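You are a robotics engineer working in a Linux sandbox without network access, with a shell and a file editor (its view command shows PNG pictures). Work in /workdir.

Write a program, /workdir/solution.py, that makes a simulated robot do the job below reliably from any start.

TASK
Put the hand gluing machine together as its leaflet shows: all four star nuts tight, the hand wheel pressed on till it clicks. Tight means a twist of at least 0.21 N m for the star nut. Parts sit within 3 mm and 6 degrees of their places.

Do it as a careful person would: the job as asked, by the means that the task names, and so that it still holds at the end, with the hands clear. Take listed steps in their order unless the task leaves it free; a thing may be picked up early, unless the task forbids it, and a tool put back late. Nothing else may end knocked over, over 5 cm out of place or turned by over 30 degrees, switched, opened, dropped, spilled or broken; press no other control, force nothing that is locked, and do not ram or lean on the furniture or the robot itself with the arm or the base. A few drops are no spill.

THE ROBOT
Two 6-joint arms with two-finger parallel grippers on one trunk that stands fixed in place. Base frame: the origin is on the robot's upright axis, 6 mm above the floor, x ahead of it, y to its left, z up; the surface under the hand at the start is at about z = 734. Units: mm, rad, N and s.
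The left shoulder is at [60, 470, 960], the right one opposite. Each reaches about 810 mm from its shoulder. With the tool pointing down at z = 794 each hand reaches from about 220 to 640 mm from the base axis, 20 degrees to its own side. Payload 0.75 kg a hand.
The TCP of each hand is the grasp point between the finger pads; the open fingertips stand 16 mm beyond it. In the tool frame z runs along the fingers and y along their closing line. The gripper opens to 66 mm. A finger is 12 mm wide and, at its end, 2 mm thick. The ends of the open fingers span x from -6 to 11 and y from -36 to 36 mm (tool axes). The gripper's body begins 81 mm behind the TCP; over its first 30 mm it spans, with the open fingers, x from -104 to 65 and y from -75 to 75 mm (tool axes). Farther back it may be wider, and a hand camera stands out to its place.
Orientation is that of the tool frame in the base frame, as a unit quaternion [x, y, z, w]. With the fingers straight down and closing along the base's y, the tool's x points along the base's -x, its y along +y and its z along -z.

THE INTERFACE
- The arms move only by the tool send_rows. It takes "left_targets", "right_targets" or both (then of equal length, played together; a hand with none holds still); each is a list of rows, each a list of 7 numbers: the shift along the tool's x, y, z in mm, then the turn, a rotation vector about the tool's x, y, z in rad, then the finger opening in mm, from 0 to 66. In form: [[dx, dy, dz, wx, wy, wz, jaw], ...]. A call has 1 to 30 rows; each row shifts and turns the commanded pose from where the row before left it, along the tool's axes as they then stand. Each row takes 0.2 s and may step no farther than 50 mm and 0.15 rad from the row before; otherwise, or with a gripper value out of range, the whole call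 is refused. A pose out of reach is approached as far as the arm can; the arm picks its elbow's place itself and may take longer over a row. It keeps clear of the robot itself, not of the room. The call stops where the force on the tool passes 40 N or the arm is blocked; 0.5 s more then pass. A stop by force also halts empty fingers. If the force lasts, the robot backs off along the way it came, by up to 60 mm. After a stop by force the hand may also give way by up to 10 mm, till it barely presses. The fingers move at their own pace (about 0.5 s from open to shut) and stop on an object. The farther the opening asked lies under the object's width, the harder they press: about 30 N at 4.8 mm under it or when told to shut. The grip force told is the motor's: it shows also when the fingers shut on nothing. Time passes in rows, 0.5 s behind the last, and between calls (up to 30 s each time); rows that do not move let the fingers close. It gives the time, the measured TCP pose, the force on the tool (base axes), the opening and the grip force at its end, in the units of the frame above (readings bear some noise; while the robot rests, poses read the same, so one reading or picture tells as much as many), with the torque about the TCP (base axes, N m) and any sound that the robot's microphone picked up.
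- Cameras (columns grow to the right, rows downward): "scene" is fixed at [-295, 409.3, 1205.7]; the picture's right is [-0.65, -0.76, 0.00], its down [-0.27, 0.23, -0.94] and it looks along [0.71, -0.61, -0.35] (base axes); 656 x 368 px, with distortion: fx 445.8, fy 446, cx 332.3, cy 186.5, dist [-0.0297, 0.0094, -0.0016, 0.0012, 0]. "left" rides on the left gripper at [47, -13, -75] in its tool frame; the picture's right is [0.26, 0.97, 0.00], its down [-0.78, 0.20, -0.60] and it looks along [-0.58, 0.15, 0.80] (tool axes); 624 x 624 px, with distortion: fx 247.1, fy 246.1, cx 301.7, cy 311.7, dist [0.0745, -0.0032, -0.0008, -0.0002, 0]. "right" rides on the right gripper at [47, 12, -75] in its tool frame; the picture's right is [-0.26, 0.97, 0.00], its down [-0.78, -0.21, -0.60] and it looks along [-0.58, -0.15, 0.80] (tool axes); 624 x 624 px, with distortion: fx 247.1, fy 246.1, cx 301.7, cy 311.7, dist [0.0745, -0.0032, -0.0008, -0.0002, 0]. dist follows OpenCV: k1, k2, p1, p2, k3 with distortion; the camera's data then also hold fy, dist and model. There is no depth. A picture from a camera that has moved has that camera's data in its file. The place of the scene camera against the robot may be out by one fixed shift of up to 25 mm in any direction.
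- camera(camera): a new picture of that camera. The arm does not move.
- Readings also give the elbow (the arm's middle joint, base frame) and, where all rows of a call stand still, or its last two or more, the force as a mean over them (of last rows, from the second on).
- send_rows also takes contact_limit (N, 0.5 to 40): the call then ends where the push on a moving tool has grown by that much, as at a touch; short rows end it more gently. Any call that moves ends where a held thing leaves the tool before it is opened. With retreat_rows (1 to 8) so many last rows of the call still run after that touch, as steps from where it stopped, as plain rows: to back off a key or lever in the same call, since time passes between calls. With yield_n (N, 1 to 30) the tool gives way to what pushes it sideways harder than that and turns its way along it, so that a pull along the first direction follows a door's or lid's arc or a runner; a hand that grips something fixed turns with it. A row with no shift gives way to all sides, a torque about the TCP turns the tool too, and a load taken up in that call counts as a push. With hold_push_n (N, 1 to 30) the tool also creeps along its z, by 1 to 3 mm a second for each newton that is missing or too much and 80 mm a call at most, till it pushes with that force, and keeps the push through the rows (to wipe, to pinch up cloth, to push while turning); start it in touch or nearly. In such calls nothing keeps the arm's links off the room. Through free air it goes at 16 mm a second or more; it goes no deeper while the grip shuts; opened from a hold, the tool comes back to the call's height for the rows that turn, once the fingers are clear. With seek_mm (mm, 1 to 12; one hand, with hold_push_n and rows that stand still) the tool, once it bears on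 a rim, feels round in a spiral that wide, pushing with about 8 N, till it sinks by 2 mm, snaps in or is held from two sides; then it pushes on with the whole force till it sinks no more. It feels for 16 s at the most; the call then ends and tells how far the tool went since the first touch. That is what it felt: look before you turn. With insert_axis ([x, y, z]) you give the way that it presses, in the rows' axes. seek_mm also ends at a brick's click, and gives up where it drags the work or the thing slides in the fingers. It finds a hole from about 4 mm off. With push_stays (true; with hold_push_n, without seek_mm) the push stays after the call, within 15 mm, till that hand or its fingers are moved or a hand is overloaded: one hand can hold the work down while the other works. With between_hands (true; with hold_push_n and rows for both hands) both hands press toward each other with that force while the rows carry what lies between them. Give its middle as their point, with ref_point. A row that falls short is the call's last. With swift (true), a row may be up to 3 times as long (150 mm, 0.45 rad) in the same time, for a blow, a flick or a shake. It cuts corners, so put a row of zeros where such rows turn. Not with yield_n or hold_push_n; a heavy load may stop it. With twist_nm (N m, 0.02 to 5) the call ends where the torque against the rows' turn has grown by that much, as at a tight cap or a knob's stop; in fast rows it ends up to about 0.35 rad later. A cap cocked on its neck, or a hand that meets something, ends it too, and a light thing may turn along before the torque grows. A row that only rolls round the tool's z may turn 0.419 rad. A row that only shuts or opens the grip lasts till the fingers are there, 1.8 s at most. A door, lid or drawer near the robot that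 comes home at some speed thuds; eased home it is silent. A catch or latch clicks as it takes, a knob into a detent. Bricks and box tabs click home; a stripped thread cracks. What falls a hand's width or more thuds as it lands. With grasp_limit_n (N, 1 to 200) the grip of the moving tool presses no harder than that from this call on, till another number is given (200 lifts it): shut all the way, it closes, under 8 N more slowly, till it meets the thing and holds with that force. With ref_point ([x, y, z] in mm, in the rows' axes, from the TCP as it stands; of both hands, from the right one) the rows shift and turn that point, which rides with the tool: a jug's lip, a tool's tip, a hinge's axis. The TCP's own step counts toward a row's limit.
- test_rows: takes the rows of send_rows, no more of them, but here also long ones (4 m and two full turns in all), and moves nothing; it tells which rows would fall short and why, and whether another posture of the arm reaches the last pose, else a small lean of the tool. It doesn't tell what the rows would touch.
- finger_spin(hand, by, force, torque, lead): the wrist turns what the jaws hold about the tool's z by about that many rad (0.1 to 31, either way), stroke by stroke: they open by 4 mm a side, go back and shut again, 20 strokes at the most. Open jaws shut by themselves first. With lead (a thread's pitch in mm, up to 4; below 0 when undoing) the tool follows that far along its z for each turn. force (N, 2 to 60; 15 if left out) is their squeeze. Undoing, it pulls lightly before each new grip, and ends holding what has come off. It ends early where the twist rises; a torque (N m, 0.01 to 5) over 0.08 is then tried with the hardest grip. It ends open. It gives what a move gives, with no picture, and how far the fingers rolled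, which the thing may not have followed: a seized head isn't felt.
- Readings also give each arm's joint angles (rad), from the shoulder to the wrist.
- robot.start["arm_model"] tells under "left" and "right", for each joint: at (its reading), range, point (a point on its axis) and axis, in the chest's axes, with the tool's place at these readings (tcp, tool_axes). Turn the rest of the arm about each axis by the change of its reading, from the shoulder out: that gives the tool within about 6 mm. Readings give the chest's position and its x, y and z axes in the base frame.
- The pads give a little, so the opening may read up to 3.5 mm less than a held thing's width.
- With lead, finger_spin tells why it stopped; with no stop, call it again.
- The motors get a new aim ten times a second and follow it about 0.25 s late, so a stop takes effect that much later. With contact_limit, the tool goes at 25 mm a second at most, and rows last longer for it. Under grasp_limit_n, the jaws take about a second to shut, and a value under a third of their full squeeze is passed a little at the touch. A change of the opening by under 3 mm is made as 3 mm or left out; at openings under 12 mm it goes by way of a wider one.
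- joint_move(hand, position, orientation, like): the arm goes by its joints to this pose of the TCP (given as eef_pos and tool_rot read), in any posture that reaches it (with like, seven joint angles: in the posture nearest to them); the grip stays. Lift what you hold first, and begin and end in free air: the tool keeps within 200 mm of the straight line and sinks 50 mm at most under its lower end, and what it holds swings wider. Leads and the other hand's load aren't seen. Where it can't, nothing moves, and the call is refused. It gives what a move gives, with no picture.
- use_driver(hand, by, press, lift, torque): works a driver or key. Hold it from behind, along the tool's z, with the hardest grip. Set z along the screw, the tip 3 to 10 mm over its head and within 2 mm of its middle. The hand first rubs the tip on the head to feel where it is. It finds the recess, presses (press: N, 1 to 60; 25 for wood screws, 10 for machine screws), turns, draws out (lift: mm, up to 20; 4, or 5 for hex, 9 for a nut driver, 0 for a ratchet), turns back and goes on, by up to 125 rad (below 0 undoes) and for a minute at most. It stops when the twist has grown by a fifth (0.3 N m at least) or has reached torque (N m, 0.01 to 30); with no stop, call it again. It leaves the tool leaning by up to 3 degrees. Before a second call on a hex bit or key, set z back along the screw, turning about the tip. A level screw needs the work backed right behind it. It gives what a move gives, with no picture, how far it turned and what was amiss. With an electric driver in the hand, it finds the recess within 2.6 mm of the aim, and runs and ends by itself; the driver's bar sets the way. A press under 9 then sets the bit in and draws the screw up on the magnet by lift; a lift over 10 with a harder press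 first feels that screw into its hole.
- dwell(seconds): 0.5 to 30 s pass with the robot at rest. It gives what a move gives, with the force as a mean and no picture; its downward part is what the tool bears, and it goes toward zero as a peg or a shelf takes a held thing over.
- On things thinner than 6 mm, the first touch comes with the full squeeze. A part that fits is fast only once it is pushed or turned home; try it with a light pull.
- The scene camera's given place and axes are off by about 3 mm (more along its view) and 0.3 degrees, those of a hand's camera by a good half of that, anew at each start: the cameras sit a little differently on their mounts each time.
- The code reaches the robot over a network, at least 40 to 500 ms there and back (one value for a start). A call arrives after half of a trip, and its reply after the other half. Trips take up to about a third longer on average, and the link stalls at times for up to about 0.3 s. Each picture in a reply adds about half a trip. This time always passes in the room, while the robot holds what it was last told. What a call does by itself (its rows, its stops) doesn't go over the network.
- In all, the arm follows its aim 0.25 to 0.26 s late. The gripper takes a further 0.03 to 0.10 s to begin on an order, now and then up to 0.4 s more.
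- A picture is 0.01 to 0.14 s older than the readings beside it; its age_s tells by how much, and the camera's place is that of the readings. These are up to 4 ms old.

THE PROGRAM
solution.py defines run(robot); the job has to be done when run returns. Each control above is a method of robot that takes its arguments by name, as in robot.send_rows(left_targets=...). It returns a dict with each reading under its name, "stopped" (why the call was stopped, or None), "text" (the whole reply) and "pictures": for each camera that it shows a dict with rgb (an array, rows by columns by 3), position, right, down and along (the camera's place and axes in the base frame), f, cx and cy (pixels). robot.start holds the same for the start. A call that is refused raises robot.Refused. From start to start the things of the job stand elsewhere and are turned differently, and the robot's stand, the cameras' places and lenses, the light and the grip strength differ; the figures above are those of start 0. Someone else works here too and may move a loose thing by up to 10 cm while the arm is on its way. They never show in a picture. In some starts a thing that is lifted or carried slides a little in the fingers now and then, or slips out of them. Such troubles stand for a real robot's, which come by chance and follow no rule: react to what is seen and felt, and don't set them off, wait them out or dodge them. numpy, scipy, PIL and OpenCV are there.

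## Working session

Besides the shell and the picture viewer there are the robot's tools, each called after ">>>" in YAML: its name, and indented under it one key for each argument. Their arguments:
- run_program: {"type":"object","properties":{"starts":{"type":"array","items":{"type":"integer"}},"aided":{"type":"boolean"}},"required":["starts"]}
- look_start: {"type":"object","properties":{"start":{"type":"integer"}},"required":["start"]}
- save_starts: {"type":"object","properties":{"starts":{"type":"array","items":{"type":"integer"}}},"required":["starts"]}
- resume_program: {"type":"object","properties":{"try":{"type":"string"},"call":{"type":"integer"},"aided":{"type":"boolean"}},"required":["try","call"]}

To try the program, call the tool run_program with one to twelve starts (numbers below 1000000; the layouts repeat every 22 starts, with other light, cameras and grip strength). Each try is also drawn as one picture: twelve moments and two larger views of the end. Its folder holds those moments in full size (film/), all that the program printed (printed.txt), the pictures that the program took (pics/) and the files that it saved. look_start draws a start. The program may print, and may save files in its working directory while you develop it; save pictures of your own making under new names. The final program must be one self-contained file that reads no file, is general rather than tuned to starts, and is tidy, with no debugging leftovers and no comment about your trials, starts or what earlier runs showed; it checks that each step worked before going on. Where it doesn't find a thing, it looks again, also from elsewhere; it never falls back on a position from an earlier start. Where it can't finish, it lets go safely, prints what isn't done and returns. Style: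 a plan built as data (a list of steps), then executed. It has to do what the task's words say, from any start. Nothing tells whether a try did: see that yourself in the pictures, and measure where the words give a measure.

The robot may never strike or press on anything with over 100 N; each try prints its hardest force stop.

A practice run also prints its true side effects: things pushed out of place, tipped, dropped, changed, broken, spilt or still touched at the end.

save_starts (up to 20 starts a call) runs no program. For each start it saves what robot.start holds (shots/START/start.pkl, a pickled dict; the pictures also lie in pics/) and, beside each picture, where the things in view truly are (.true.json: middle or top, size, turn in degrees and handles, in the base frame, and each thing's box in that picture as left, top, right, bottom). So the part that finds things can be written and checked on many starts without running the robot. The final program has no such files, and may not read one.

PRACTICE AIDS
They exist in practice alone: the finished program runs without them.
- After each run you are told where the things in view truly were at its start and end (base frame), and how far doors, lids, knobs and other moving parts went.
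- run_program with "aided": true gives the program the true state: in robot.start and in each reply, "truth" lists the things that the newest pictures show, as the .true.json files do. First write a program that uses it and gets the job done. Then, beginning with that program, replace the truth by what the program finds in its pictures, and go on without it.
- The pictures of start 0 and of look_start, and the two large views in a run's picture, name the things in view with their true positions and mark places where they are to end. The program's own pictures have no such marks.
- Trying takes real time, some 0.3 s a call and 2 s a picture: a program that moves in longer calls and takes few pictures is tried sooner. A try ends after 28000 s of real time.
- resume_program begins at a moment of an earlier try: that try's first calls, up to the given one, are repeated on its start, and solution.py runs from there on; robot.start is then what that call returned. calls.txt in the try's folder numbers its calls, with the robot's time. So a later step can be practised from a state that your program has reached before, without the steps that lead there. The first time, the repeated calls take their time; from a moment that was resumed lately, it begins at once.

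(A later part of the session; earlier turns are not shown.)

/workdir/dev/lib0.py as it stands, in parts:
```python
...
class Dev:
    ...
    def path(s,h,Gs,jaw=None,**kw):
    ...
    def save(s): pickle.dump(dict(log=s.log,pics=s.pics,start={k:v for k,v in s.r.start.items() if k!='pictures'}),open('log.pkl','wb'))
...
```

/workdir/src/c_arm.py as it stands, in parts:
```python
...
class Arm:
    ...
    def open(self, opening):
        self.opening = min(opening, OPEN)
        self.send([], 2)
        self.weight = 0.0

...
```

>>> run_program:
  starts: [310,311,312,313,314,315,316,317,318,319,320,321]
  aided: false

```text
start 310: the program ran to its end; ended at 1744 s after 946 calls; force stops 0; side effects: none; picture: runs/039_start310/film.png
truly, at the start (base frame, mm): small glue trough middle [272.0, -353.0, 750.0], turned -100.0 degrees; steel glue roller middle [487.0, -495.0, 759.0], turned 94.0 degrees; rubber top roller middle [479.0, -567.0, 759.0], turned 94.0 degrees; bearing block middle [438.0, -215.0, 752.0], turned -88.0 degrees; bearing block middle [575.0, -235.0, 752.0], turned -112.0 degrees; pressure pad middle [359.0, -5.0, 745.0], turned 119.0 degrees; rubber spring middle [486.0, -186.0, 740.0], turned 158.0 degrees; bridge bar middle [542.0, -98.0, 737.0], turned 117.0 degrees; bearing block middle [558.0, -183.0, 752.0], turned -81.0 degrees; bearing block middle [445.0, -105.0, 752.0], turned -75.0 degrees; pressure pad middle [374.0, -218.0, 745.0], turned 156.0 degrees; rubber spring middle [579.0, -413.0, 740.0], turned -14.0 degrees; bridge bar middle [549.0, 23.0, 737.0], turned 134.0 degrees; feed plate middle [304.0, -103.0, 753.0], turned -1.0 degrees; stripper comb middle [506.0, -691.0, 753.0], turned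 -6.0 degrees; star nut middle [524.0, -377.0, 741.0], turned 55.0 degrees
truly, at the end (base frame, mm): small glue trough middle [429.0, -354.0, 762.0], turned 91.0 degrees; steel glue roller middle [430.0, -364.0, 791.0], turned -179.0 degrees; rubber top roller middle [429.0, -352.0, 831.0], turned -180.0 degrees; bearing block middle [430.0, -437.0, 819.0], turned -90.0 degrees; bearing block middle [430.0, -437.0, 778.0], turned -89.0 degrees; pressure pad middle [428.0, -269.0, 852.0], turned 91.0 degrees; rubber spring middle [427.0, -269.0, 865.0], turned 130.0 degrees; bridge bar middle [429.0, -268.0, 879.0], turned 91.0 degrees; bearing block middle [428.0, -269.0, 819.0], turned -90.0 degrees; bearing block middle [429.0, -269.0, 778.0], turned -89.0 degrees; pressure pad middle [430.0, -437.0, 852.0], turned 91.0 degrees; rubber spring middle [430.0, -437.0, 865.0], turned 10.0 degrees; bridge bar middle [429.0, -436.0, 879.0], turned 91.0 degrees; feed plate middle [381.0, -354.0, 814.0], turned -89.0 degrees; stripper comb middle [477.0, -353.0, 814.0], turned 90.0 degrees; star nut middle [401.0, -437.0, 893.0], turned 143.0 degrees
The machine is put together.

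start 311: the program ran to its end; ended at 2280 s after 1413 calls; force stops 0; side effects: none; picture: runs/039_start311/film.png
truly, at the start (base frame, mm): small glue trough middle [255.0, -189.0, 760.0], turned -92.0 degrees; steel glue roller middle [434.0, -316.0, 769.0], turned 77.0 degrees; rubber top roller middle [405.0, -383.0, 769.0], turned 77.0 degrees; bearing block middle [486.0, 6.0, 763.0], turned -95.0 degrees; bearing block middle [551.0, 5.0, 763.0], turned -103.0 degrees; pressure pad middle [371.0, 107.0, 756.0], turned -159.0 degrees; rubber spring middle [612.0, 140.0, 750.0], turned 83.0 degrees; bridge bar middle [543.0, 143.0, 747.0], turned 135.0 degrees; bearing block middle [469.0, 74.0, 763.0], turned -111.0 degrees; bearing block middle [609.0, 40.0, 763.0], turned -95.0 degrees; pressure pad middle [598.0, -31.0, 756.0], turned -102.0 degrees; rubber spring middle [546.0, -34.0, 750.0], turned -119.0 degrees; bridge bar middle [456.0, 241.0, 747.0], turned -100.0 degrees; feed plate middle [428.0, 172.0, 763.0], turned -2.0 degrees; stripper comb middle [444.0, -486.0, 763.0], turned 0.0 degrees; star nut middle [418.0, 3.0, 751.0], turned 67.0 degrees
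truly, at the end (base frame, mm): small glue trough middle [439.0, -162.0, 772.0], turned 80.0 degrees; steel glue roller middle [437.0, -172.0, 801.0], turned 169.0 degrees; rubber top roller middle [439.0, -160.0, 842.0], turned 169.0 degrees; bearing block middle [423.0, -244.0, 789.0], turned 79.0 degrees; bearing block middle [454.0, -78.0, 829.0], turned -100.0 degrees; pressure pad middle [455.0, -79.0, 863.0], turned -100.0 degrees; rubber spring middle [454.0, -79.0, 876.0], turned 38.0 degrees; bridge bar middle [424.0, -243.0, 889.0], turned -101.0 degrees; bearing block middle [454.0, -78.0, 789.0], turned -101.0 degrees; bearing block middle [424.0, -243.0, 829.0], turned 79.0 degrees; pressure pad middle [424.0, -243.0, 863.0], turned 79.0 degrees; rubber spring middle [423.0, -243.0, 876.0], turned -87.0 degrees; bridge bar middle [455.0, -79.0, 889.0], turned -101.0 degrees; feed plate middle [392.0, -153.0, 824.0], turned -101.0 degrees; stripper comb middle [487.0, -170.0, 824.0], turned 80.0 degrees; star nut middle [395.0, -239.0, 903.0], turned 131.0 degrees
rubber roller in the upper blocks: the star nut is not where it was
The machine is put together.

start 312: the program ran to its end; ended at 2595 s after 1277 calls; force stops 1, the hardest at 48 N; side effects: none; picture: runs/039_start312/film.png
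truly, at the start (base frame, mm): small glue trough middle [300.0, -214.0, 763.0], turned -89.0 degrees; steel glue roller middle [545.0, -394.0, 772.0], turned 86.0 degrees; rubber top roller middle [527.0, -464.0, 772.0], turned 86.0 degrees; bearing block middle [442.0, -73.0, 765.0], turned -66.0 degrees; bearing block middle [514.0, -90.0, 765.0], turned -125.0 degrees; pressure pad middle [583.0, -247.0, 758.0], turned 168.0 degrees; rubber spring middle [391.0, -124.0, 753.0], turned 161.0 degrees; bridge bar middle [597.0, 20.0, 750.0], turned -110.0 degrees; bearing block middle [461.0, 39.0, 765.0], turned -114.0 degrees; bearing block middle [636.0, -71.0, 765.0], turned -99.0 degrees; pressure pad middle [340.0, 44.0, 758.0], turned -33.0 degrees; rubber spring middle [567.0, -104.0, 753.0], turned -11.0 degrees; bridge bar middle [596.0, 135.0, 750.0], turned 36.0 degrees; feed plate middle [455.0, 113.0, 766.0], turned -8.0 degrees; stripper comb middle [445.0, -537.0, 766.0], turned -13.0 degrees; star nut middle [311.0, -96.0, 754.0], turned -77.0 degrees
truly, at the end (base frame, mm): small glue trough middle [466.0, -221.0, 775.0], turned 79.0 degrees; steel glue roller middle [464.0, -232.0, 804.0], turned -11.0 degrees; rubber top roller middle [466.0, -220.0, 844.0], turned 169.0 degrees; bearing block middle [450.0, -303.0, 791.0], turned 79.0 degrees; bearing block middle [483.0, -138.0, 791.0], turned -101.0 degrees; pressure pad middle [450.0, -303.0, 865.0], turned -102.0 degrees; rubber spring middle [482.0, -137.0, 878.0], turned 150.0 degrees; bridge bar middle [449.0, -303.0, 892.0], turned 79.0 degrees; bearing block middle [482.0, -138.0, 832.0], turned 79.0 degrees; bearing block middle [450.0, -303.0, 832.0], turned 79.0 degrees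; pressure pad middle [482.0, -137.0, 865.0], turned -101.0 degrees; rubber spring middle [450.0, -302.0, 878.0], turned -119.0 degrees; bridge bar middle [482.0, -137.0, 892.0], turned -101.0 degrees; feed plate middle [418.0, -211.0, 827.0], turned -101.0 degrees; stripper comb middle [513.0, -230.0, 827.0], turned 79.0 degrees; star nut middle [511.0, -144.0, 906.0], turned -178.0 degrees
bearing block low in the left slot: the left arm was stopped: stopped in row 6 (left hand): the held thing left the tool; the commanded pose is now the measured one
trough between its locators: the trough does not sit right
rubber spring on the right pad: the right arm was stopped: stopped in row 5 (right hand): the force on the tool passed its limit at 48 N (the readings are from after the stop); the commanded pose is now the measured one
rubber spring on the right pad: the rubber spring is not where it was
The machine is put together.

start 313: the program ran to its end; ended at 2104 s after 1097 calls; force stops 0; side effects: none; picture: runs/039_start313/film.png
truly, at the start (base frame, mm): small glue trough middle [283.0, -199.0, 765.0], turned -83.0 degrees; steel glue roller middle [471.0, -377.0, 774.0], turned 88.0 degrees; rubber top roller middle [455.0, -449.0, 774.0], turned 88.0 degrees; bearing block middle [452.0, -42.0, 767.0], turned -93.0 degrees; bearing block middle [577.0, -44.0, 767.0], turned -70.0 degrees; pressure pad middle [377.0, -65.0, 760.0], turned -164.0 degrees; rubber spring middle [405.0, -6.0, 755.0], turned -67.0 degrees; bridge bar middle [618.0, 208.0, 752.0], turned -71.0 degrees; bearing block middle [424.0, 46.0, 767.0], turned -68.0 degrees; bearing block middle [516.0, -74.0, 767.0], turned -71.0 degrees; pressure pad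 middle [585.0, -130.0, 760.0], turned -166.0 degrees; rubber spring middle [537.0, 15.0, 755.0], turned 56.0 degrees; bridge bar middle [542.0, 97.0, 752.0], turned 126.0 degrees; feed plate middle [350.0, 111.0, 768.0], turned -1.0 degrees; stripper comb middle [480.0, -553.0, 768.0], turned -1.0 degrees; star nut middle [268.0, -45.0, 756.0], turned -114.0 degrees
truly, at the end (base frame, mm): small glue trough middle [428.0, -204.0, 777.0], turned -90.0 degrees; steel glue roller middle [429.0, -215.0, 806.0], turned 0.0 degrees; rubber top roller middle [429.0, -205.0, 846.0], turned -180.0 degrees; bearing block middle [428.0, -119.0, 833.0], turned 90.0 degrees; bearing block middle [430.0, -288.0, 793.0], turned -90.0 degrees; pressure pad middle [428.0, -120.0, 867.0], turned -90.0 degrees; rubber spring middle [428.0, -120.0, 880.0], turned 102.0 degrees; bridge bar middle [429.0, -118.0, 894.0], turned 90.0 degrees; bearing block middle [429.0, -119.0, 793.0], turned -90.0 degrees; bearing block middle [429.0, -288.0, 833.0], turned 90.0 degrees; pressure pad middle [429.0, -288.0, 867.0], turned 90.0 degrees; rubber spring middle [428.0, -288.0, 880.0], turned 13.0 degrees; bridge bar middle [429.0, -287.0, 894.0], turned 90.0 degrees; feed plate middle [380.0, -203.0, 829.0], turned -90.0 degrees; stripper comb middle [477.0, -204.0, 829.0], turned 90.0 degrees; star nut middle [400.0, -119.0, 908.0], turned 91.0 degrees
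trough between its locators: the trough is not where it was
The machine is put together.

start 314: the program ran to its end; ended at 2120 s after 1201 calls; force stops 0; side effects: none; picture: runs/039_start314/film.png
truly, at the start (base frame, mm): small glue trough middle [336.0, -130.0, 756.0], turned -88.0 degrees; steel glue roller middle [593.0, -270.0, 765.0], turned 82.0 degrees; rubber top roller middle [571.0, -340.0, 765.0], turned 82.0 degrees; bearing block middle [481.0, 55.0, 758.0], turned -80.0 degrees; bearing block middle [605.0, 68.0, 758.0], turned -109.0 degrees; pressure pad middle [575.0, -107.0, 751.0], turned -108.0 degrees; rubber spring middle [428.0, 176.0, 746.0], turned 24.0 degrees; bridge bar middle [528.0, 201.0, 743.0], turned -94.0 degrees; bearing block middle [496.0, 134.0, 758.0], turned -102.0 degrees; bearing block middle [439.0, 10.0, 758.0], turned -91.0 degrees; pressure pad middle [537.0, 66.0, 751.0], turned 2.0 degrees; rubber spring middle [405.0, 112.0, 746.0], turned 34.0 degrees; bridge bar middle [624.0, 309.0, 743.0], turned -169.0 degrees; feed plate middle [300.0, 123.0, 759.0], turned 2.0 degrees; stripper comb middle [475.0, -462.0, 759.0], turned 13.0 degrees; star nut middle [323.0, -9.0, 747.0], turned 136.0 degrees
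truly, at the end (base frame, mm): small glue trough middle [466.0, -119.0, 768.0], turned -87.0 degrees; steel glue roller middle [467.0, -131.0, 797.0], turned 2.0 degrees; rubber top roller middle [468.0, -121.0, 837.0], turned -178.0 degrees; bearing block middle [464.0, -36.0, 825.0], turned -88.0 degrees; bearing block middle [470.0, -204.0, 784.0], turned -88.0 degrees; pressure pad middle [470.0, -204.0, 858.0], turned 93.0 degrees; rubber spring middle [464.0, -36.0, 871.0], turned 151.0 degrees; bridge bar middle [471.0, -203.0, 885.0], turned -88.0 degrees; bearing block middle [463.0, -36.0, 784.0], turned 92.0 degrees; bearing block middle [471.0, -204.0, 825.0], turned 92.0 degrees; pressure pad middle [463.0, -36.0, 858.0], turned 92.0 degrees; rubber spring middle [470.0, -204.0, 871.0], turned -157.0 degrees; bridge bar middle [464.0, -37.0, 885.0], turned -88.0 degrees; feed plate middle [418.0, -121.0, 820.0], turned -88.0 degrees; stripper comb middle [515.0, -119.0, 820.0], turned 92.0 degrees; star nut middle [499.0, -203.0, 899.0], turned -2.0 degrees
The machine is put together.

start 315: the program ran to its end; ended at 1983 s after 1089 calls; force stops 0; side effects: none; picture: runs/039_start315/film.png
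truly, at the start (base frame, mm): small glue trough middle [341.0, -250.0, 764.0], turned -68.0 degrees; steel glue roller middle [578.0, -365.0, 773.0], turned 102.0 degrees; rubber top roller middle [580.0, -438.0, 773.0], turned 102.0 degrees; bearing block middle [470.0, -65.0, 766.0], turned -89.0 degrees; bearing block middle [544.0, -68.0, 766.0], turned -64.0 degrees; pressure pad middle [515.0, 158.0, 759.0], turned 87.0 degrees; rubber spring middle [430.0, 105.0, 754.0], turned -86.0 degrees; bridge bar middle [596.0, -213.0, 751.0], turned -61.0 degrees; bearing block middle [458.0, 25.0, 766.0], turned -75.0 degrees; bearing block middle [470.0, -108.0, 766.0], turned -89.0 degrees; pressure pad middle [384.0, -104.0, 759.0], turned 3.0 degrees; rubber spring middle [618.0, -159.0, 754.0], turned -176.0 degrees; bridge bar middle [388.0, 147.0, 751.0], turned 90.0 degrees; feed plate middle [326.0, 5.0, 767.0], turned 35.0 degrees; stripper comb middle [576.0, -552.0, 767.0], turned 4.0 degrees; star nut middle [304.0, -123.0, 755.0], turned -55.0 degrees
truly, at the end (base frame, mm): small glue trough middle [472.0, -243.0, 776.0], turned -83.0 degrees; steel glue roller middle [475.0, -253.0, 805.0], turned 7.0 degrees; rubber top roller middle [474.0, -243.0, 846.0], turned -173.0 degrees; bearing block middle [463.0, -158.0, 833.0], turned -83.0 degrees; bearing block middle [483.0, -326.0, 792.0], turned -83.0 degrees; pressure pad middle [483.0, -326.0, 867.0], turned 97.0 degrees; rubber spring middle [483.0, -326.0, 879.0], turned -146.0 degrees; bridge bar middle [463.0, -158.0, 893.0], turned 97.0 degrees; bearing block middle [463.0, -158.0, 792.0], turned -83.0 degrees; bearing block middle [483.0, -325.0, 833.0], turned 97.0 degrees; pressure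 pad middle [462.0, -158.0, 867.0], turned 97.0 degrees; rubber spring middle [462.0, -158.0, 879.0], turned 115.0 degrees; bridge bar middle [484.0, -325.0, 893.0], turned -83.0 degrees; feed plate middle [425.0, -248.0, 828.0], turned -83.0 degrees; stripper comb middle [522.0, -236.0, 828.0], turned 97.0 degrees; star nut middle [434.0, -162.0, 907.0], turned -126.0 degrees
trough between its locators: the trough has slid too far in the fingers
trough between its locators: the trough has slid too far in the fingers
The machine is put together.

start 316: the program ran to its end; ended at 1947 s after 1051 calls; force stops 0; side effects: none; picture: runs/039_start316/film.png
truly, at the start (base frame, mm): small glue trough middle [324.0, -280.0, 749.0], turned -98.0 degrees; steel glue roller middle [524.0, -401.0, 758.0], turned 92.0 degrees; rubber top roller middle [514.0, -474.0, 758.0], turned 92.0 degrees; bearing block middle [469.0, -60.0, 751.0], turned -81.0 degrees; bearing block middle [631.0, -111.0, 751.0], turned -123.0 degrees; pressure pad middle [475.0, -111.0, 745.0], turned 74.0 degrees; rubber spring middle [548.0, -339.0, 739.0], turned -108.0 degrees; bridge bar middle [561.0, 112.0, 736.0], turned -150.0 degrees; bearing block middle [444.0, -12.0, 751.0], turned -97.0 degrees; bearing block middle [562.0, -38.0, 751.0], turned -123.0 degrees; pressure pad middle [296.0, -86.0, 745.0], turned 122.0 degrees; rubber spring middle [577.0, -128.0, 739.0], turned -130.0 degrees; bridge bar middle [457.0, 155.0, 736.0], turned 88.0 degrees; feed plate middle [411.0, 78.0, 752.0], turned -10.0 degrees; stripper comb middle [428.0, -577.0, 752.0], turned 2.0 degrees; star nut middle [318.0, 9.0, 740.0], turned 75.0 degrees
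truly, at the end (base frame, mm): small glue trough middle [452.0, -242.0, 761.0], turned -94.0 degrees; steel glue roller middle [452.0, -252.0, 790.0], turned -4.0 degrees; rubber top roller middle [453.0, -243.0, 831.0], turned 176.0 degrees; bearing block middle [447.0, -325.0, 777.0], turned 86.0 degrees; bearing block middle [448.0, -325.0, 818.0], turned 86.0 degrees; pressure pad middle [447.0, -324.0, 852.0], turned 86.0 degrees; rubber spring middle [458.0, -157.0, 864.0], turned -114.0 degrees; bridge bar middle [448.0, -324.0, 878.0], turned 86.0 degrees; bearing block middle [459.0, -157.0, 777.0], turned -94.0 degrees; bearing block middle [458.0, -157.0, 818.0], turned -93.0 degrees; pressure pad middle [458.0, -157.0, 852.0], turned 86.0 degrees; rubber spring middle [447.0, -325.0, 864.0], turned 167.0 degrees; bridge bar middle [459.0, -157.0, 878.0], turned -94.0 degrees; feed plate middle [405.0, -238.0, 813.0], turned -94.0 degrees; stripper comb middle [501.0, -245.0, 813.0], turned 86.0 degrees; star nut middle [487.0, -159.0, 892.0], turned -60.0 degrees
The machine is put together.

start 317: the program ran to its end; ended at 2357 s after 1215 calls; force stops 0; side effects: none; picture: runs/039_start317/film.png
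truly, at the start (base frame, mm): small glue trough middle [259.0, -263.0, 757.0], turned -97.0 degrees; steel glue roller middle [493.0, -347.0, 766.0], turned 79.0 degrees; rubber top roller middle [467.0, -416.0, 766.0], turned 79.0 degrees; bearing block middle [470.0, -56.0, 760.0], turned -89.0 degrees; bearing block middle [529.0, -23.0, 760.0], turned -82.0 degrees; pressure pad middle [266.0, -15.0, 753.0], turned -73.0 degrees; rubber spring middle [325.0, -62.0, 748.0], turned 119.0 degrees; bridge bar middle [590.0, 143.0, 744.0], turned 108.0 degrees; bearing block middle [477.0, 18.0, 760.0], turned -93.0 degrees; bearing block middle [536.0, 42.0, 760.0], turned -91.0 degrees; pressure pad middle [465.0, 94.0, 753.0], turned -113.0 degrees; rubber spring middle [592.0, -73.0, 748.0], turned -27.0 degrees; bridge bar middle [597.0, 52.0, 744.0], turned -170.0 degrees; feed plate middle [288.0, 115.0, 760.0], turned -24.0 degrees; stripper comb middle [494.0, -534.0, 760.0], turned 10.0 degrees; star nut middle [246.0, -123.0, 748.0], turned 84.0 degrees
truly, at the end (base frame, mm): small glue trough middle [414.0, -190.0, 769.0], turned -96.0 degrees; steel glue roller middle [413.0, -204.0, 799.0], turned -7.0 degrees; rubber top roller middle [414.0, -191.0, 839.0], turned 174.0 degrees; bearing block middle [405.0, -273.0, 826.0], turned 84.0 degrees; bearing block middle [405.0, -273.0, 786.0], turned 83.0 degrees; pressure pad middle [423.0, -106.0, 860.0], turned 84.0 degrees; rubber spring middle [423.0, -107.0, 873.0], turned -42.0 degrees; bridge bar middle [424.0, -105.0, 886.0], turned -96.0 degrees; bearing block middle [424.0, -105.0, 786.0], turned -96.0 degrees; bearing block middle [423.0, -105.0, 826.0], turned -96.0 degrees; pressure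 pad middle [405.0, -272.0, 860.0], turned -96.0 degrees; rubber spring middle [405.0, -273.0, 873.0], turned -71.0 degrees; bridge bar middle [406.0, -273.0, 886.0], turned 84.0 degrees; feed plate middle [367.0, -184.0, 821.0], turned -96.0 degrees; stripper comb middle [463.0, -195.0, 821.0], turned 84.0 degrees; star nut middle [452.0, -109.0, 900.0], turned -10.0 degrees
trough between its locators: the trough has slid too far in the fingers
trough between its locators: the trough has slid too far in the fingers
trough between its locators: the trough has slid too far in the fingers
bearing block high in the left slot: the right arm was stopped: stopped in row 6 (right hand): the held thing left the tool; the commanded pose is now the measured one
The machine is put together.

start 318: the program ran to its end; ended at 1742 s after 977 calls; force stops 0; side effects: none; picture: runs/039_start318/film.png
truly, at the start (base frame, mm): small glue trough middle [282.0, -334.0, 749.0], turned -76.0 degrees; steel glue roller middle [561.0, -521.0, 758.0], turned 79.0 degrees; rubber top roller middle [534.0, -589.0, 758.0], turned 79.0 degrees; bearing block middle [417.0, -187.0, 751.0], turned -62.0 degrees; bearing block middle [551.0, -317.0, 751.0], turned -114.0 degrees; pressure pad middle [532.0, -213.0, 744.0], turned -28.0 degrees; rubber spring middle [241.0, -111.0, 739.0], turned 110.0 degrees; bridge bar middle [512.0, -74.0, 736.0], turned -98.0 degrees; bearing block middle [398.0, -242.0, 751.0], turned -92.0 degrees; bearing block middle [508.0, -137.0, 751.0], turned -119.0 degrees; pressure pad middle [478.0, -215.0, 744.0], turned -81.0 degrees; rubber spring middle [405.0, 29.0, 739.0], turned -26.0 degrees; bridge bar middle [505.0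, 8.0, 736.0], turned 39.0 degrees; feed plate middle [358.0, -58.0, 752.0], turned -5.0 degrees; stripper comb middle [487.0, -704.0, 752.0], turned -5.0 degrees; star nut middle [325.0, -141.0, 740.0], turned -171.0 degrees
truly, at the end (base frame, mm): small glue trough middle [435.0, -364.0, 761.0], turned 91.0 degrees; steel glue roller middle [436.0, -375.0, 790.0], turned 1.0 degrees; rubber top roller middle [437.0, -365.0, 830.0], turned -179.0 degrees; bearing block middle [435.0, -280.0, 818.0], turned -89.0 degrees; bearing block middle [437.0, -448.0, 777.0], turned -89.0 degrees; pressure pad middle [434.0, -280.0, 851.0], turned -89.0 degrees; rubber spring middle [435.0, -280.0, 864.0], turned -83.0 degrees; bridge bar middle [435.0, -280.0, 878.0], turned 91.0 degrees; bearing block middle [437.0, -449.0, 818.0], turned -89.0 degrees; bearing block middle [434.0, -280.0, 777.0], turned 91.0 degrees; pressure pad middle [437.0, -448.0, 851.0], turned -89.0 degrees; rubber spring middle [438.0, -448.0, 864.0], turned 119.0 degrees; bridge bar middle [438.0, -448.0, 878.0], turned 91.0 degrees; feed plate middle [387.0, -364.0, 813.0], turned -89.0 degrees; stripper comb middle [484.0, -363.0, 813.0], turned 91.0 degrees; star nut middle [463.0, -280.0, 892.0], turned 34.0 degrees
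bridge bar on the right studs: no way was found to move the part
The machine is put together.

start 319: the program ran to its end; ended at 1886 s after 1138 calls; force stops 0; side effects: none; picture: runs/039_start319/film.png
truly, at the start (base frame, mm): small glue trough middle [314.0, -104.0, 748.0], turned -99.0 degrees; steel glue roller middle [587.0, -332.0, 757.0], turned 93.0 degrees; rubber top roller middle [578.0, -405.0, 757.0], turned 93.0 degrees; bearing block middle [434.0, -66.0, 750.0], turned -100.0 degrees; bearing block middle [597.0, -68.0, 750.0], turned -105.0 degrees; pressure pad middle [324.0, 208.0, 744.0], turned 5.0 degrees; rubber spring middle [617.0, -6.0, 738.0], turned -34.0 degrees; bridge bar middle [563.0, 74.0, 735.0], turned -6.0 degrees; bearing block middle [490.0, 2.0, 750.0], turned -79.0 degrees; bearing block middle [509.0, -47.0, 750.0], turned -88.0 degrees; pressure pad middle [431.0, 32.0, 744.0], turned 179.0 degrees; rubber spring middle [546.0, -190.0, 738.0], turned 120.0 degrees; bridge bar middle [626.0, 195.0, 735.0], turned 22.0 degrees; feed plate middle [329.0, 140.0, 751.0], turned 0.0 degrees; stripper comb middle [485.0, -500.0, 751.0], turned 6.0 degrees; star nut middle [596.0, -237.0, 739.0], turned 93.0 degrees
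truly, at the end (base frame, mm): small glue trough middle [449.0, -198.0, 760.0], turned -92.0 degrees; steel glue roller middle [450.0, -209.0, 789.0], turned -2.0 degrees; rubber top roller middle [450.0, -198.0, 830.0], turned 178.0 degrees; bearing block middle [447.0, -282.0, 776.0], turned -92.0 degrees; bearing block middle [452.0, -114.0, 817.0], turned 88.0 degrees; pressure pad middle [446.0, -282.0, 851.0], turned 88.0 degrees; rubber spring middle [446.0, -282.0, 863.0], turned -53.0 degrees; bridge bar middle [447.0, -282.0, 877.0], turned 88.0 degrees; bearing block middle [453.0, -113.0, 776.0], turned -92.0 degrees; bearing block middle [447.0, -282.0, 817.0], turned 88.0 degrees; pressure pad middle [453.0, -113.0, 851.0], turned 88.0 degrees; rubber spring middle [453.0, -113.0, 863.0], turned -45.0 degrees; bridge bar middle [452.0, -114.0, 877.0], turned 88.0 degrees; feed plate middle [401.0, -197.0, 812.0], turned -92.0 degrees; stripper comb middle [498.0, -200.0, 812.0], turned 88.0 degrees; star nut middle [424.0, -113.0, 891.0], turned 142.0 degrees
rubber spring on the right pad: the rubber spring is not where it was
bridge bar on the left studs: the left arm was stopped: stopped in row 9 (left hand): the held thing left the tool; the commanded pose is now the measured one
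The machine is put together.

start 320: the program ran to its end; ended at 2926 s after 1545 calls; force stops 0; side effects: none; picture: runs/039_start320/film.png
truly, at the start (base frame, mm): small glue trough middle [331.0, -110.0, 757.0], turned -81.0 degrees; steel glue roller middle [592.0, -233.0, 766.0], turned 98.0 degrees; rubber top roller middle [590.0, -306.0, 766.0], turned 98.0 degrees; bearing block middle [417.0, 26.0, 759.0], turned -76.0 degrees; bearing block middle [564.0, 71.0, 759.0], turned -36.0 degrees; pressure pad middle [308.0, 23.0, 752.0], turned -95.0 degrees; rubber spring middle [359.0, 37.0, 747.0], turned 159.0 degrees; bridge bar middle [539.0, 230.0, 744.0], turned 8.0 degrees; bearing block middle [434.0, 118.0, 759.0], turned -109.0 degrees; bearing block middle [524.0, 144.0, 759.0], turned -101.0 degrees; pressure pad middle [229.0, 252.0, 752.0], turned 54.0 degrees; rubber spring middle [442.0, -237.0, 747.0], turned -111.0 degrees; bridge bar middle [435.0, 253.0, 744.0], turned 11.0 degrees; feed plate middle [341.0, 194.0, 760.0], turned 2.0 degrees; stripper comb middle [498.0, -419.0, 760.0], turned 4.0 degrees; star nut middle [478.0, 34.0, 748.0], turned 142.0 degrees
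truly, at the end (base frame, mm): small glue trough middle [453.0, -104.0, 769.0], turned 102.0 degrees; steel glue roller middle [457.0, -114.0, 798.0], turned 12.0 degrees; rubber top roller middle [455.0, -104.0, 838.0], turned -169.0 degrees; bearing block middle [471.0, -186.0, 825.0], turned 101.0 degrees; bearing block middle [438.0, -21.0, 825.0], turned 102.0 degrees; pressure pad middle [437.0, -21.0, 859.0], turned -79.0 degrees; rubber spring middle [437.0, -21.0, 872.0], turned 155.0 degrees; bridge bar middle [470.0, -185.0, 886.0], turned -78.0 degrees; bearing block middle [437.0, -21.0, 785.0], turned -78.0 degrees; bearing block middle [471.0, -186.0, 785.0], turned -78.0 degrees; pressure pad middle [471.0, -185.0, 859.0], turned -79.0 degrees; rubber spring middle [470.0, -185.0, 872.0], turned 169.0 degrees; bridge bar middle [437.0, -22.0, 886.0], turned 101.0 degrees; feed plate middle [406.0, -114.0, 821.0], turned -78.0 degrees; star nut middle [442.0, -192.0, 900.0], turned -67.0 degrees; star nut middle [499.0, -180.0, 900.0], turned -12.0 degrees
trough between its locators: the trough has slid too far in the fingers
pressure pad in the right slot: the pressure pad is not where it was
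The machine is put together.

start 321: the program ran to its end; ended at 2856 s after 1647 calls; force stops 0; side effects: none; picture: runs/039_start321/film.png
truly, at the start (base frame, mm): small glue trough middle [388.0, -102.0, 759.0], turned -83.0 degrees; steel glue roller middle [598.0, -208.0, 768.0], turned 101.0 degrees; rubber top roller middle [599.0, -281.0, 768.0], turned 101.0 degrees; bearing block middle [499.0, 81.0, 762.0], turned -80.0 degrees; bearing block middle [573.0, 94.0, 762.0], turned -62.0 degrees; pressure pad middle [310.0, -107.0, 755.0], turned -109.0 degrees; rubber spring middle [253.0, 241.0, 749.0], turned 55.0 degrees; bridge bar middle [653.0, 69.0, 746.0], turned -154.0 degrees; bearing block middle [454.0, 126.0, 762.0], turned -86.0 degrees; bearing block middle [586.0, 194.0, 762.0], turned -90.0 degrees; pressure pad middle [623.0, -88.0, 755.0], turned 134.0 degrees; rubber spring middle [338.0, 47.0, 749.0], turned -80.0 degrees; bridge bar middle [628.0, 279.0, 746.0], turned -51.0 degrees; feed plate middle [382.0, 218.0, 762.0], turned 8.0 degrees; stripper comb middle [653.0, -376.0, 762.0], turned -23.0 degrees; star nut middle [599.0, 10.0, 750.0], turned -161.0 degrees
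truly, at the end (base frame, mm): small glue trough middle [501.0, -90.0, 771.0], turned -82.0 degrees; steel glue roller middle [502.0, -100.0, 800.0], turned 8.0 degrees; rubber top roller middle [501.0, -89.0, 841.0], turned -172.0 degrees; bearing block middle [489.0, -5.0, 828.0], turned 98.0 degrees; bearing block middle [513.0, -172.0, 828.0], turned -82.0 degrees; pressure pad middle [489.0, -6.0, 862.0], turned 98.0 degrees; rubber spring middle [513.0, -173.0, 875.0], turned -14.0 degrees; bridge bar middle [512.0, -173.0, 888.0], turned 98.0 degrees; bearing block middle [489.0, -5.0, 788.0], turned -82.0 degrees; bearing block middle [513.0, -173.0, 788.0], turned -82.0 degrees; pressure pad middle [513.0, -173.0, 862.0], turned 98.0 degrees; rubber spring middle [489.0, -5.0, 875.0], turned -151.0 degrees; bridge bar middle [489.0, -6.0, 888.0], turned -82.0 degrees; feed plate middle [452.0, -95.0, 823.0], turned -82.0 degrees; stripper comb middle [548.0, -82.0, 823.0], turned 98.0 degrees; star nut middle [484.0, -176.0, 902.0], turned 151.0 degrees
bearing block low in the right slot: the bearing block is not where it was
star nut tight on the rear left stud: the star nut is not in its seat
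The machine is put together.
```

```bash
cd /workdir; cmp solution.py old/sol_c12a.py && echo same; ls runs | tail -n 14; ls runs/039_start320 runs/039_start320/film; tail -n 5 runs/039_start320/printed.txt; tail -n 5 runs/039_start320/calls.txt | cut -c1-300
```

```text
same
038_start307
038_start309
039_start310
039_start311
039_start312
039_start313
039_start314
039_start315
039_start316
039_start317
039_start318
039_start319
039_start320
039_start321
runs/039_start320:
calls.txt
film
film.png
pics
printed.txt
solution.py

runs/039_start320/film:
00_0s.png
01_53s.png
02_177s.png
03_274s.png
04_436s.png
05_668s.png
06_1013s.png
07_1246s.png
08_1540s.png
09_1897s.png
10_2596s.png
11_2926s.png
trough between its locators: the trough has slid too far in the fingers
pressure pad in the right slot: the pressure pad is not where it was
The machine is put together.
1541 2915.1 s send_rows
1542 2916.7 s send_rows
1543 2918.4 s send_rows
1544 2918.7 s camera
1545 2925.4 s send_rows
```

View /workdir/runs/039_start320/film.png

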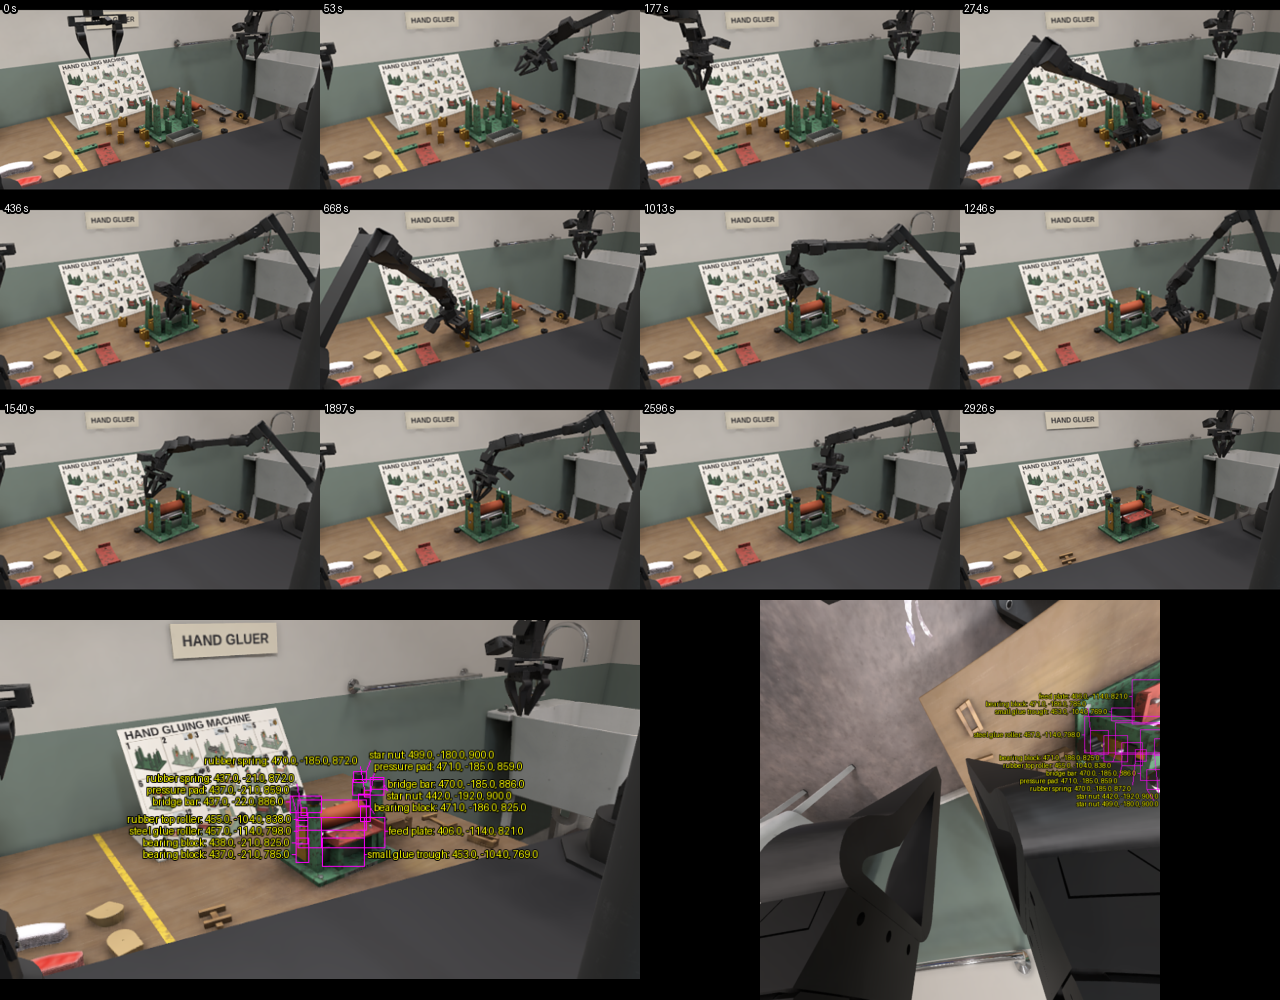

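```bash
cd /workdir; ls runs/039_start320/pics | tail -n 6; ls runs/039_start320/pics | wc -l; sed -n 150,169p src/e_models.py; cat > /tmp/e.py <<'E'
import glob,sys
from PIL import Image,ImageDraw
W=Image.new('RGB',(4*420,3*330))
for i,s in enumerate(range(310,322)):
    f=sorted(glob.glob(f'/workdir/runs/039_start{s}/film/*.png'))[-1]
    im=Image.open(f).convert('RGB');print(s,im.size,f)
    w,h=im.size
    im=im.crop((int(w*.40),int(h*.28),int(w*.85),int(h*.85))).resize((420,330),Image.LANCZOS)
    ImageDraw.Draw(im).text((4,4),str(s),fill='yellow')
    W.paste(im,(i%4*420,i//4*330))
W.save('/tmp/a.png')
E
rm -f /tmp/a.png; python /tmp/e.py
```

```text
912_right.json
912_right.png
915_right.json
915_right.png
917_right.json
917_right.png
420
        """Within this distance of the seat the part is safely in its guide."""
        return max(self.drops[0] + 4, self.entry / 2, min(self.entry - 10, 62))


SIDES = (("left", 84), ("right", -84))
PLAN = [
    *[Step(f"low in the {side} slot", BLOCK, (0, y, 25.2), 117, 152, (0, 10, 20, 30, 40, 50, 60)) for side, y in SIDES],
    Step("between its locators", TROUGH, (0, 0, 11.4), 8, 88, (0, 4), play=1.4),
    Step("in the lower blocks", STEEL, (0, 0, 58.7), 13, 125, (0, 6)),
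    *[Step(f"high in the {side} slot", BLOCK, (0, y, 66.2), 76, 111, (0, 7, 14, 20)) for side, y in SIDES],
    Step("in the upper blocks", RUBBER, (0, 0, 99.7), 13, 84, (0, 6), shuts_in=True),
    *[Step(f"in the {side} slot", PAD, (0, y, 107), 35, 70, (0, 7, 14)) for side, y in SIDES],
    *[Step(f"on the {side} pad", SPRING, (0, y, 125), 9, 52, (0, 3)) for side, y in SIDES],
    *[Step(f"on the {side} studs", BAR, (0, y, 142), 24.5, 40, (0, 6)) for side, y in SIDES],
    *[Step(f"tight on the {end} {side} stud", NUT, (x, y, 152), 14.5, 34, (8.6,), drive="screw")
      for side, y in SIDES for end, x in (("rear", 29), ("front", -29))],
    Step("on the rear pins", COMB, (54, 0, 72), 12, 65, (0, 4, 7, 10, 13, 16, 19, 22, 25), aside=5),
    Step("on the front pins", PLATE, (-54, 0, 72), 12, 65, (0, 4, 7), aside=-5),
    Step("clicked onto the shaft", WHEEL, (0, -117, 58.7), 22, 35, (4,), way=(0, -1, 0), drive="press"),
]
310 (640, 400) /workdir/runs/039_start310/film/11_1744s.png
311 (640, 400) /workdir/runs/039_start311/film/11_2280s.png
312 (640, 400) /workdir/runs/039_start312/film/11_2595s.png
313 (640, 400) /workdir/runs/039_start313/film/11_2104s.png
314 (640, 400) /workdir/runs/039_start314/film/11_2120s.png
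315 (640, 400) /workdir/runs/039_start315/film/11_1983s.png
316 (640, 400) /workdir/runs/039_start316/film/11_1947s.png
317 (640, 400) /workdir/runs/039_start317/film/11_2357s.png
318 (640, 400) /workdir/runs/039_start318/film/11_1742s.png
319 (640, 400) /workdir/runs/039_start319/film/11_1886s.png
320 (640, 400) /workdir/runs/039_start320/film/11_2926s.png
321 (640, 400) /workdir/runs/039_start321/film/11_2856s.png
```

View /tmp/a.png

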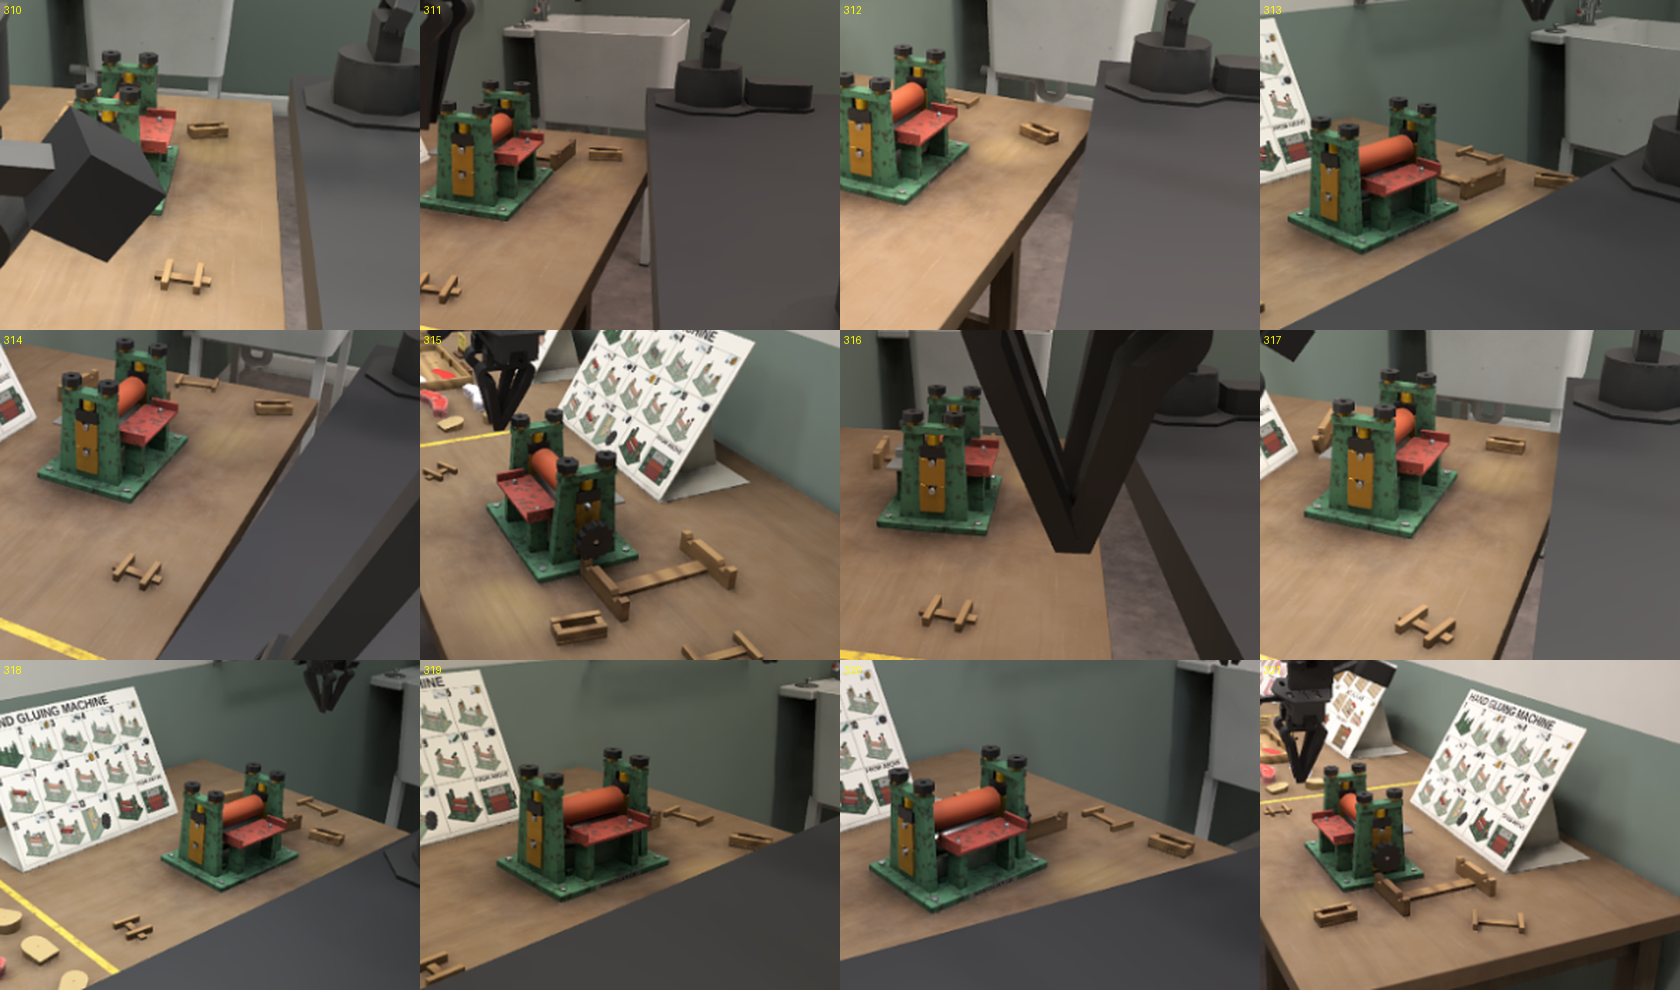

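```bash
cd /workdir; cat > /tmp/e.py <<'E'
import glob,sys,os
from PIL import Image,ImageDraw
W=Image.new('RGB',(4*420,3*380))
for i,s in enumerate(range(310,322)):
    f=sorted(glob.glob(f'/workdir/runs/039_start{s}/pics/*.png'),key=lambda p:int(os.path.basename(p).split('_')[0]))[-1]
    im=Image.open(f).convert('RGB');print(s,im.size,f)
    w,h=im.size
    im=im.crop((int(w*.2),int(h*.1),int(w*.85),int(h*.69))).resize((420,380),Image.LANCZOS)
    ImageDraw.Draw(im).text((4,4),str(s),fill='yellow')
    W.paste(im,(i%4*420,i//4*380))
W.save('/tmp/a.png')
E
rm -f /tmp/a.png; python /tmp/e.py; grep -n "def screw" -A75 src/h_work.py
```

```text
310 (624, 624) /workdir/runs/039_start310/pics/1006_right.png
311 (624, 624) /workdir/runs/039_start311/pics/1477_right.png
312 (624, 624) /workdir/runs/039_start312/pics/1346_right.png
313 (624, 624) /workdir/runs/039_start313/pics/1160_right.png
314 (624, 624) /workdir/runs/039_start314/pics/1265_right.png
315 (624, 624) /workdir/runs/039_start315/pics/1153_right.png
316 (624, 624) /workdir/runs/039_start316/pics/1113_right.png
317 (624, 624) /workdir/runs/039_start317/pics/1282_right.png
318 (624, 624) /workdir/runs/039_start318/pics/1036_right.png
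319 (624, 624) /workdir/runs/039_start319/pics/1199_right.png
320 (624, 624) /workdir/runs/039_start320/pics/1616_right.png
321 (624, 624) /workdir/runs/039_start321/pics/1718_right.png
257:    def screw(self, move):
258-        """Runs a nut down its stud, stroke by stroke, and tightens it."""
259-        def posture(angle, height):
260-            return self.chain.inverse(shifted(seat, height * Z) @ pose(turn=-angle * Z) @ move.grasp.tools)[0]
261-
262-        def stroke(first, last, height, sinking=0.0):
263-            shares = np.linspace(0, 1, int(abs(last - first) / 0.28) + 2)[1:]
264-            return [posture(first + share * (last - first), max(height - share * sinking, -1.5)) for share in shares]
265-
266-        self.close_in(move)
267-        seat = pose(move.thing.pose[:3, 3] - move.drop * Z, heading(move.thing.pose[:3, 0]) * Z)
268-        first, last = self.sweep(posture, move.thing)
269-        angle, height, wanted = 0.0, move.drop, TIGHT
270-        while height > -move.step.drops[0]:
271-            self.shut(15 if height > 0 else FULL_GRIP)
272-            if self.width < move.grasp.widths - 6:
273-                raise Trouble("the fingers missed the star nut")
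274-            before, turn, twist = self.tool, last - angle, 0.0
275-            try:
276-                self.follow(stroke(angle, last, height - 2, LEAD * turn), free=False, twist_nm=0.15)
277-            except Stopped:
278-                turn = wrap(-heading((self.tool @ inv(before))[:3, 0]) - 2.9) + 2.9
279-                twist = self.tighten(seat)
280-            log("   turn done %.1f h %.1f twist %.2f" % (turn, height, twist), self.reply[self.name + "_wrist_torque"], self.width)  #DEV
281-            self.relax()
282-            self.open(TURNING_OPENING)
283-            if twist > wanted:
284-                move.thing.pose = move.target
285-                return self.rise(30)
286-            height, wanted = height - LEAD * max(turn, 0.4), wanted - 0.03 * (twist > 0.27)
287-            self.follow(stroke(angle + turn, first, max(height, 0.5)))
288-            self.settle(self.chain.forward(posture(first, max(height, 0.5))), inv(move.grasp.tools)[:3, 3], (1.6, 1.6, 2), 3)
289-            angle = first
290-        raise Trouble("the star nut did not come tight")
291-
292-    def sweep(self, posture, nut):
293-        """The angles between which the hand can turn a nut, with room left at the end to tighten it."""
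294-        angles = np.arange(-26, 27) * NOTCH / 2
295-        q = np.array([posture(angle, 2) for angle in angles])
296-        fine = np.isfinite(ease(self.chain, self.chain.forward(q), self.bench.table)[1])
297-        fine &= self.bench.terrain(nut).arm_clearance(self.chain, q, hand_points(TURNING_OPENING)) > 0
298-        fine[26] = True
299-        joined = fine[1:] & fine[:-1] & (abs(np.diff(q, axis=0)).max(1) < 0.8)
300-        back, forth = np.cumprod(joined[25::-1]).sum(), np.cumprod(joined[26:]).sum()
301-        log("   sweep", back, forth)  #DEV
302-        if back // 2 * 2 + forth < 3:
303-            raise Trouble("the hand cannot turn the star nut")
304-        return -(back // 2) * NOTCH, (forth - 1) * NOTCH / 2
305-
306-    def tighten(self, seat):
307-        """Twists the held nut on in small steps with the full grip; returns the twist that was reached."""
308-        self.shut()
309-        tool, axis, twists, reached = self.tool, pose(seat[:3, 3]), [0.0], 0.0
310-        with contextlib.suppress(Stopped):
311-            for angle in 0.035 * np.arange(1, 16):
312-                self.follow([self.chain.inverse(axis @ pose(turn=-angle * Z) @ inv(axis) @ tool)[0]], free=False)
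313-                twists.append(self.reply[self.name + "_wrist_torque"][2])
314-                reached = max(reached, np.mean(twists[-2:]))
315-                log("   tighten %.2f twist %.2f lag %.0f" % (angle, twists[-1], self.miss()[5] * 1e3), self.width)  #DEV
316-                runs_free, slips = angle > 0.15 and max(twists) < 0.2, twists[-1] < reached - 0.12
317-                if reached > TIGHT or runs_free or slips or self.angles[5] * self.chain.sign > 2.99:
318-                    break
319-        return reached
320-
321-    def listen(self, thing):
322-        """Notes whether the wheel has clicked home."""
323-        thing.clicked |= thing.kind is WHEEL and ("snap" in self.sounds or "click" in self.sounds)
324-        self.sounds = ""
325-
326-    def press(self, move):
327-        """Pushes the wheel along its shaft with the fingertips, harder and harder till it clicks."""
328-        thing, way = move.thing, self.bench.way(move.step)
329-        self.opening, self.sounds = move.grasp.widths, ""
330-        self.travel(shifted(move.origin, 14 * way) @ move.grasp.tools)
331-        tool = self.sighted_frame(self.picture(), self.bench.frame, move.step.seat) @ inv(self.bench.frame) @ move.target @ move.grasp.tools
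332-        self.line(shifted(tool, (move.drop + 4) * way))
```

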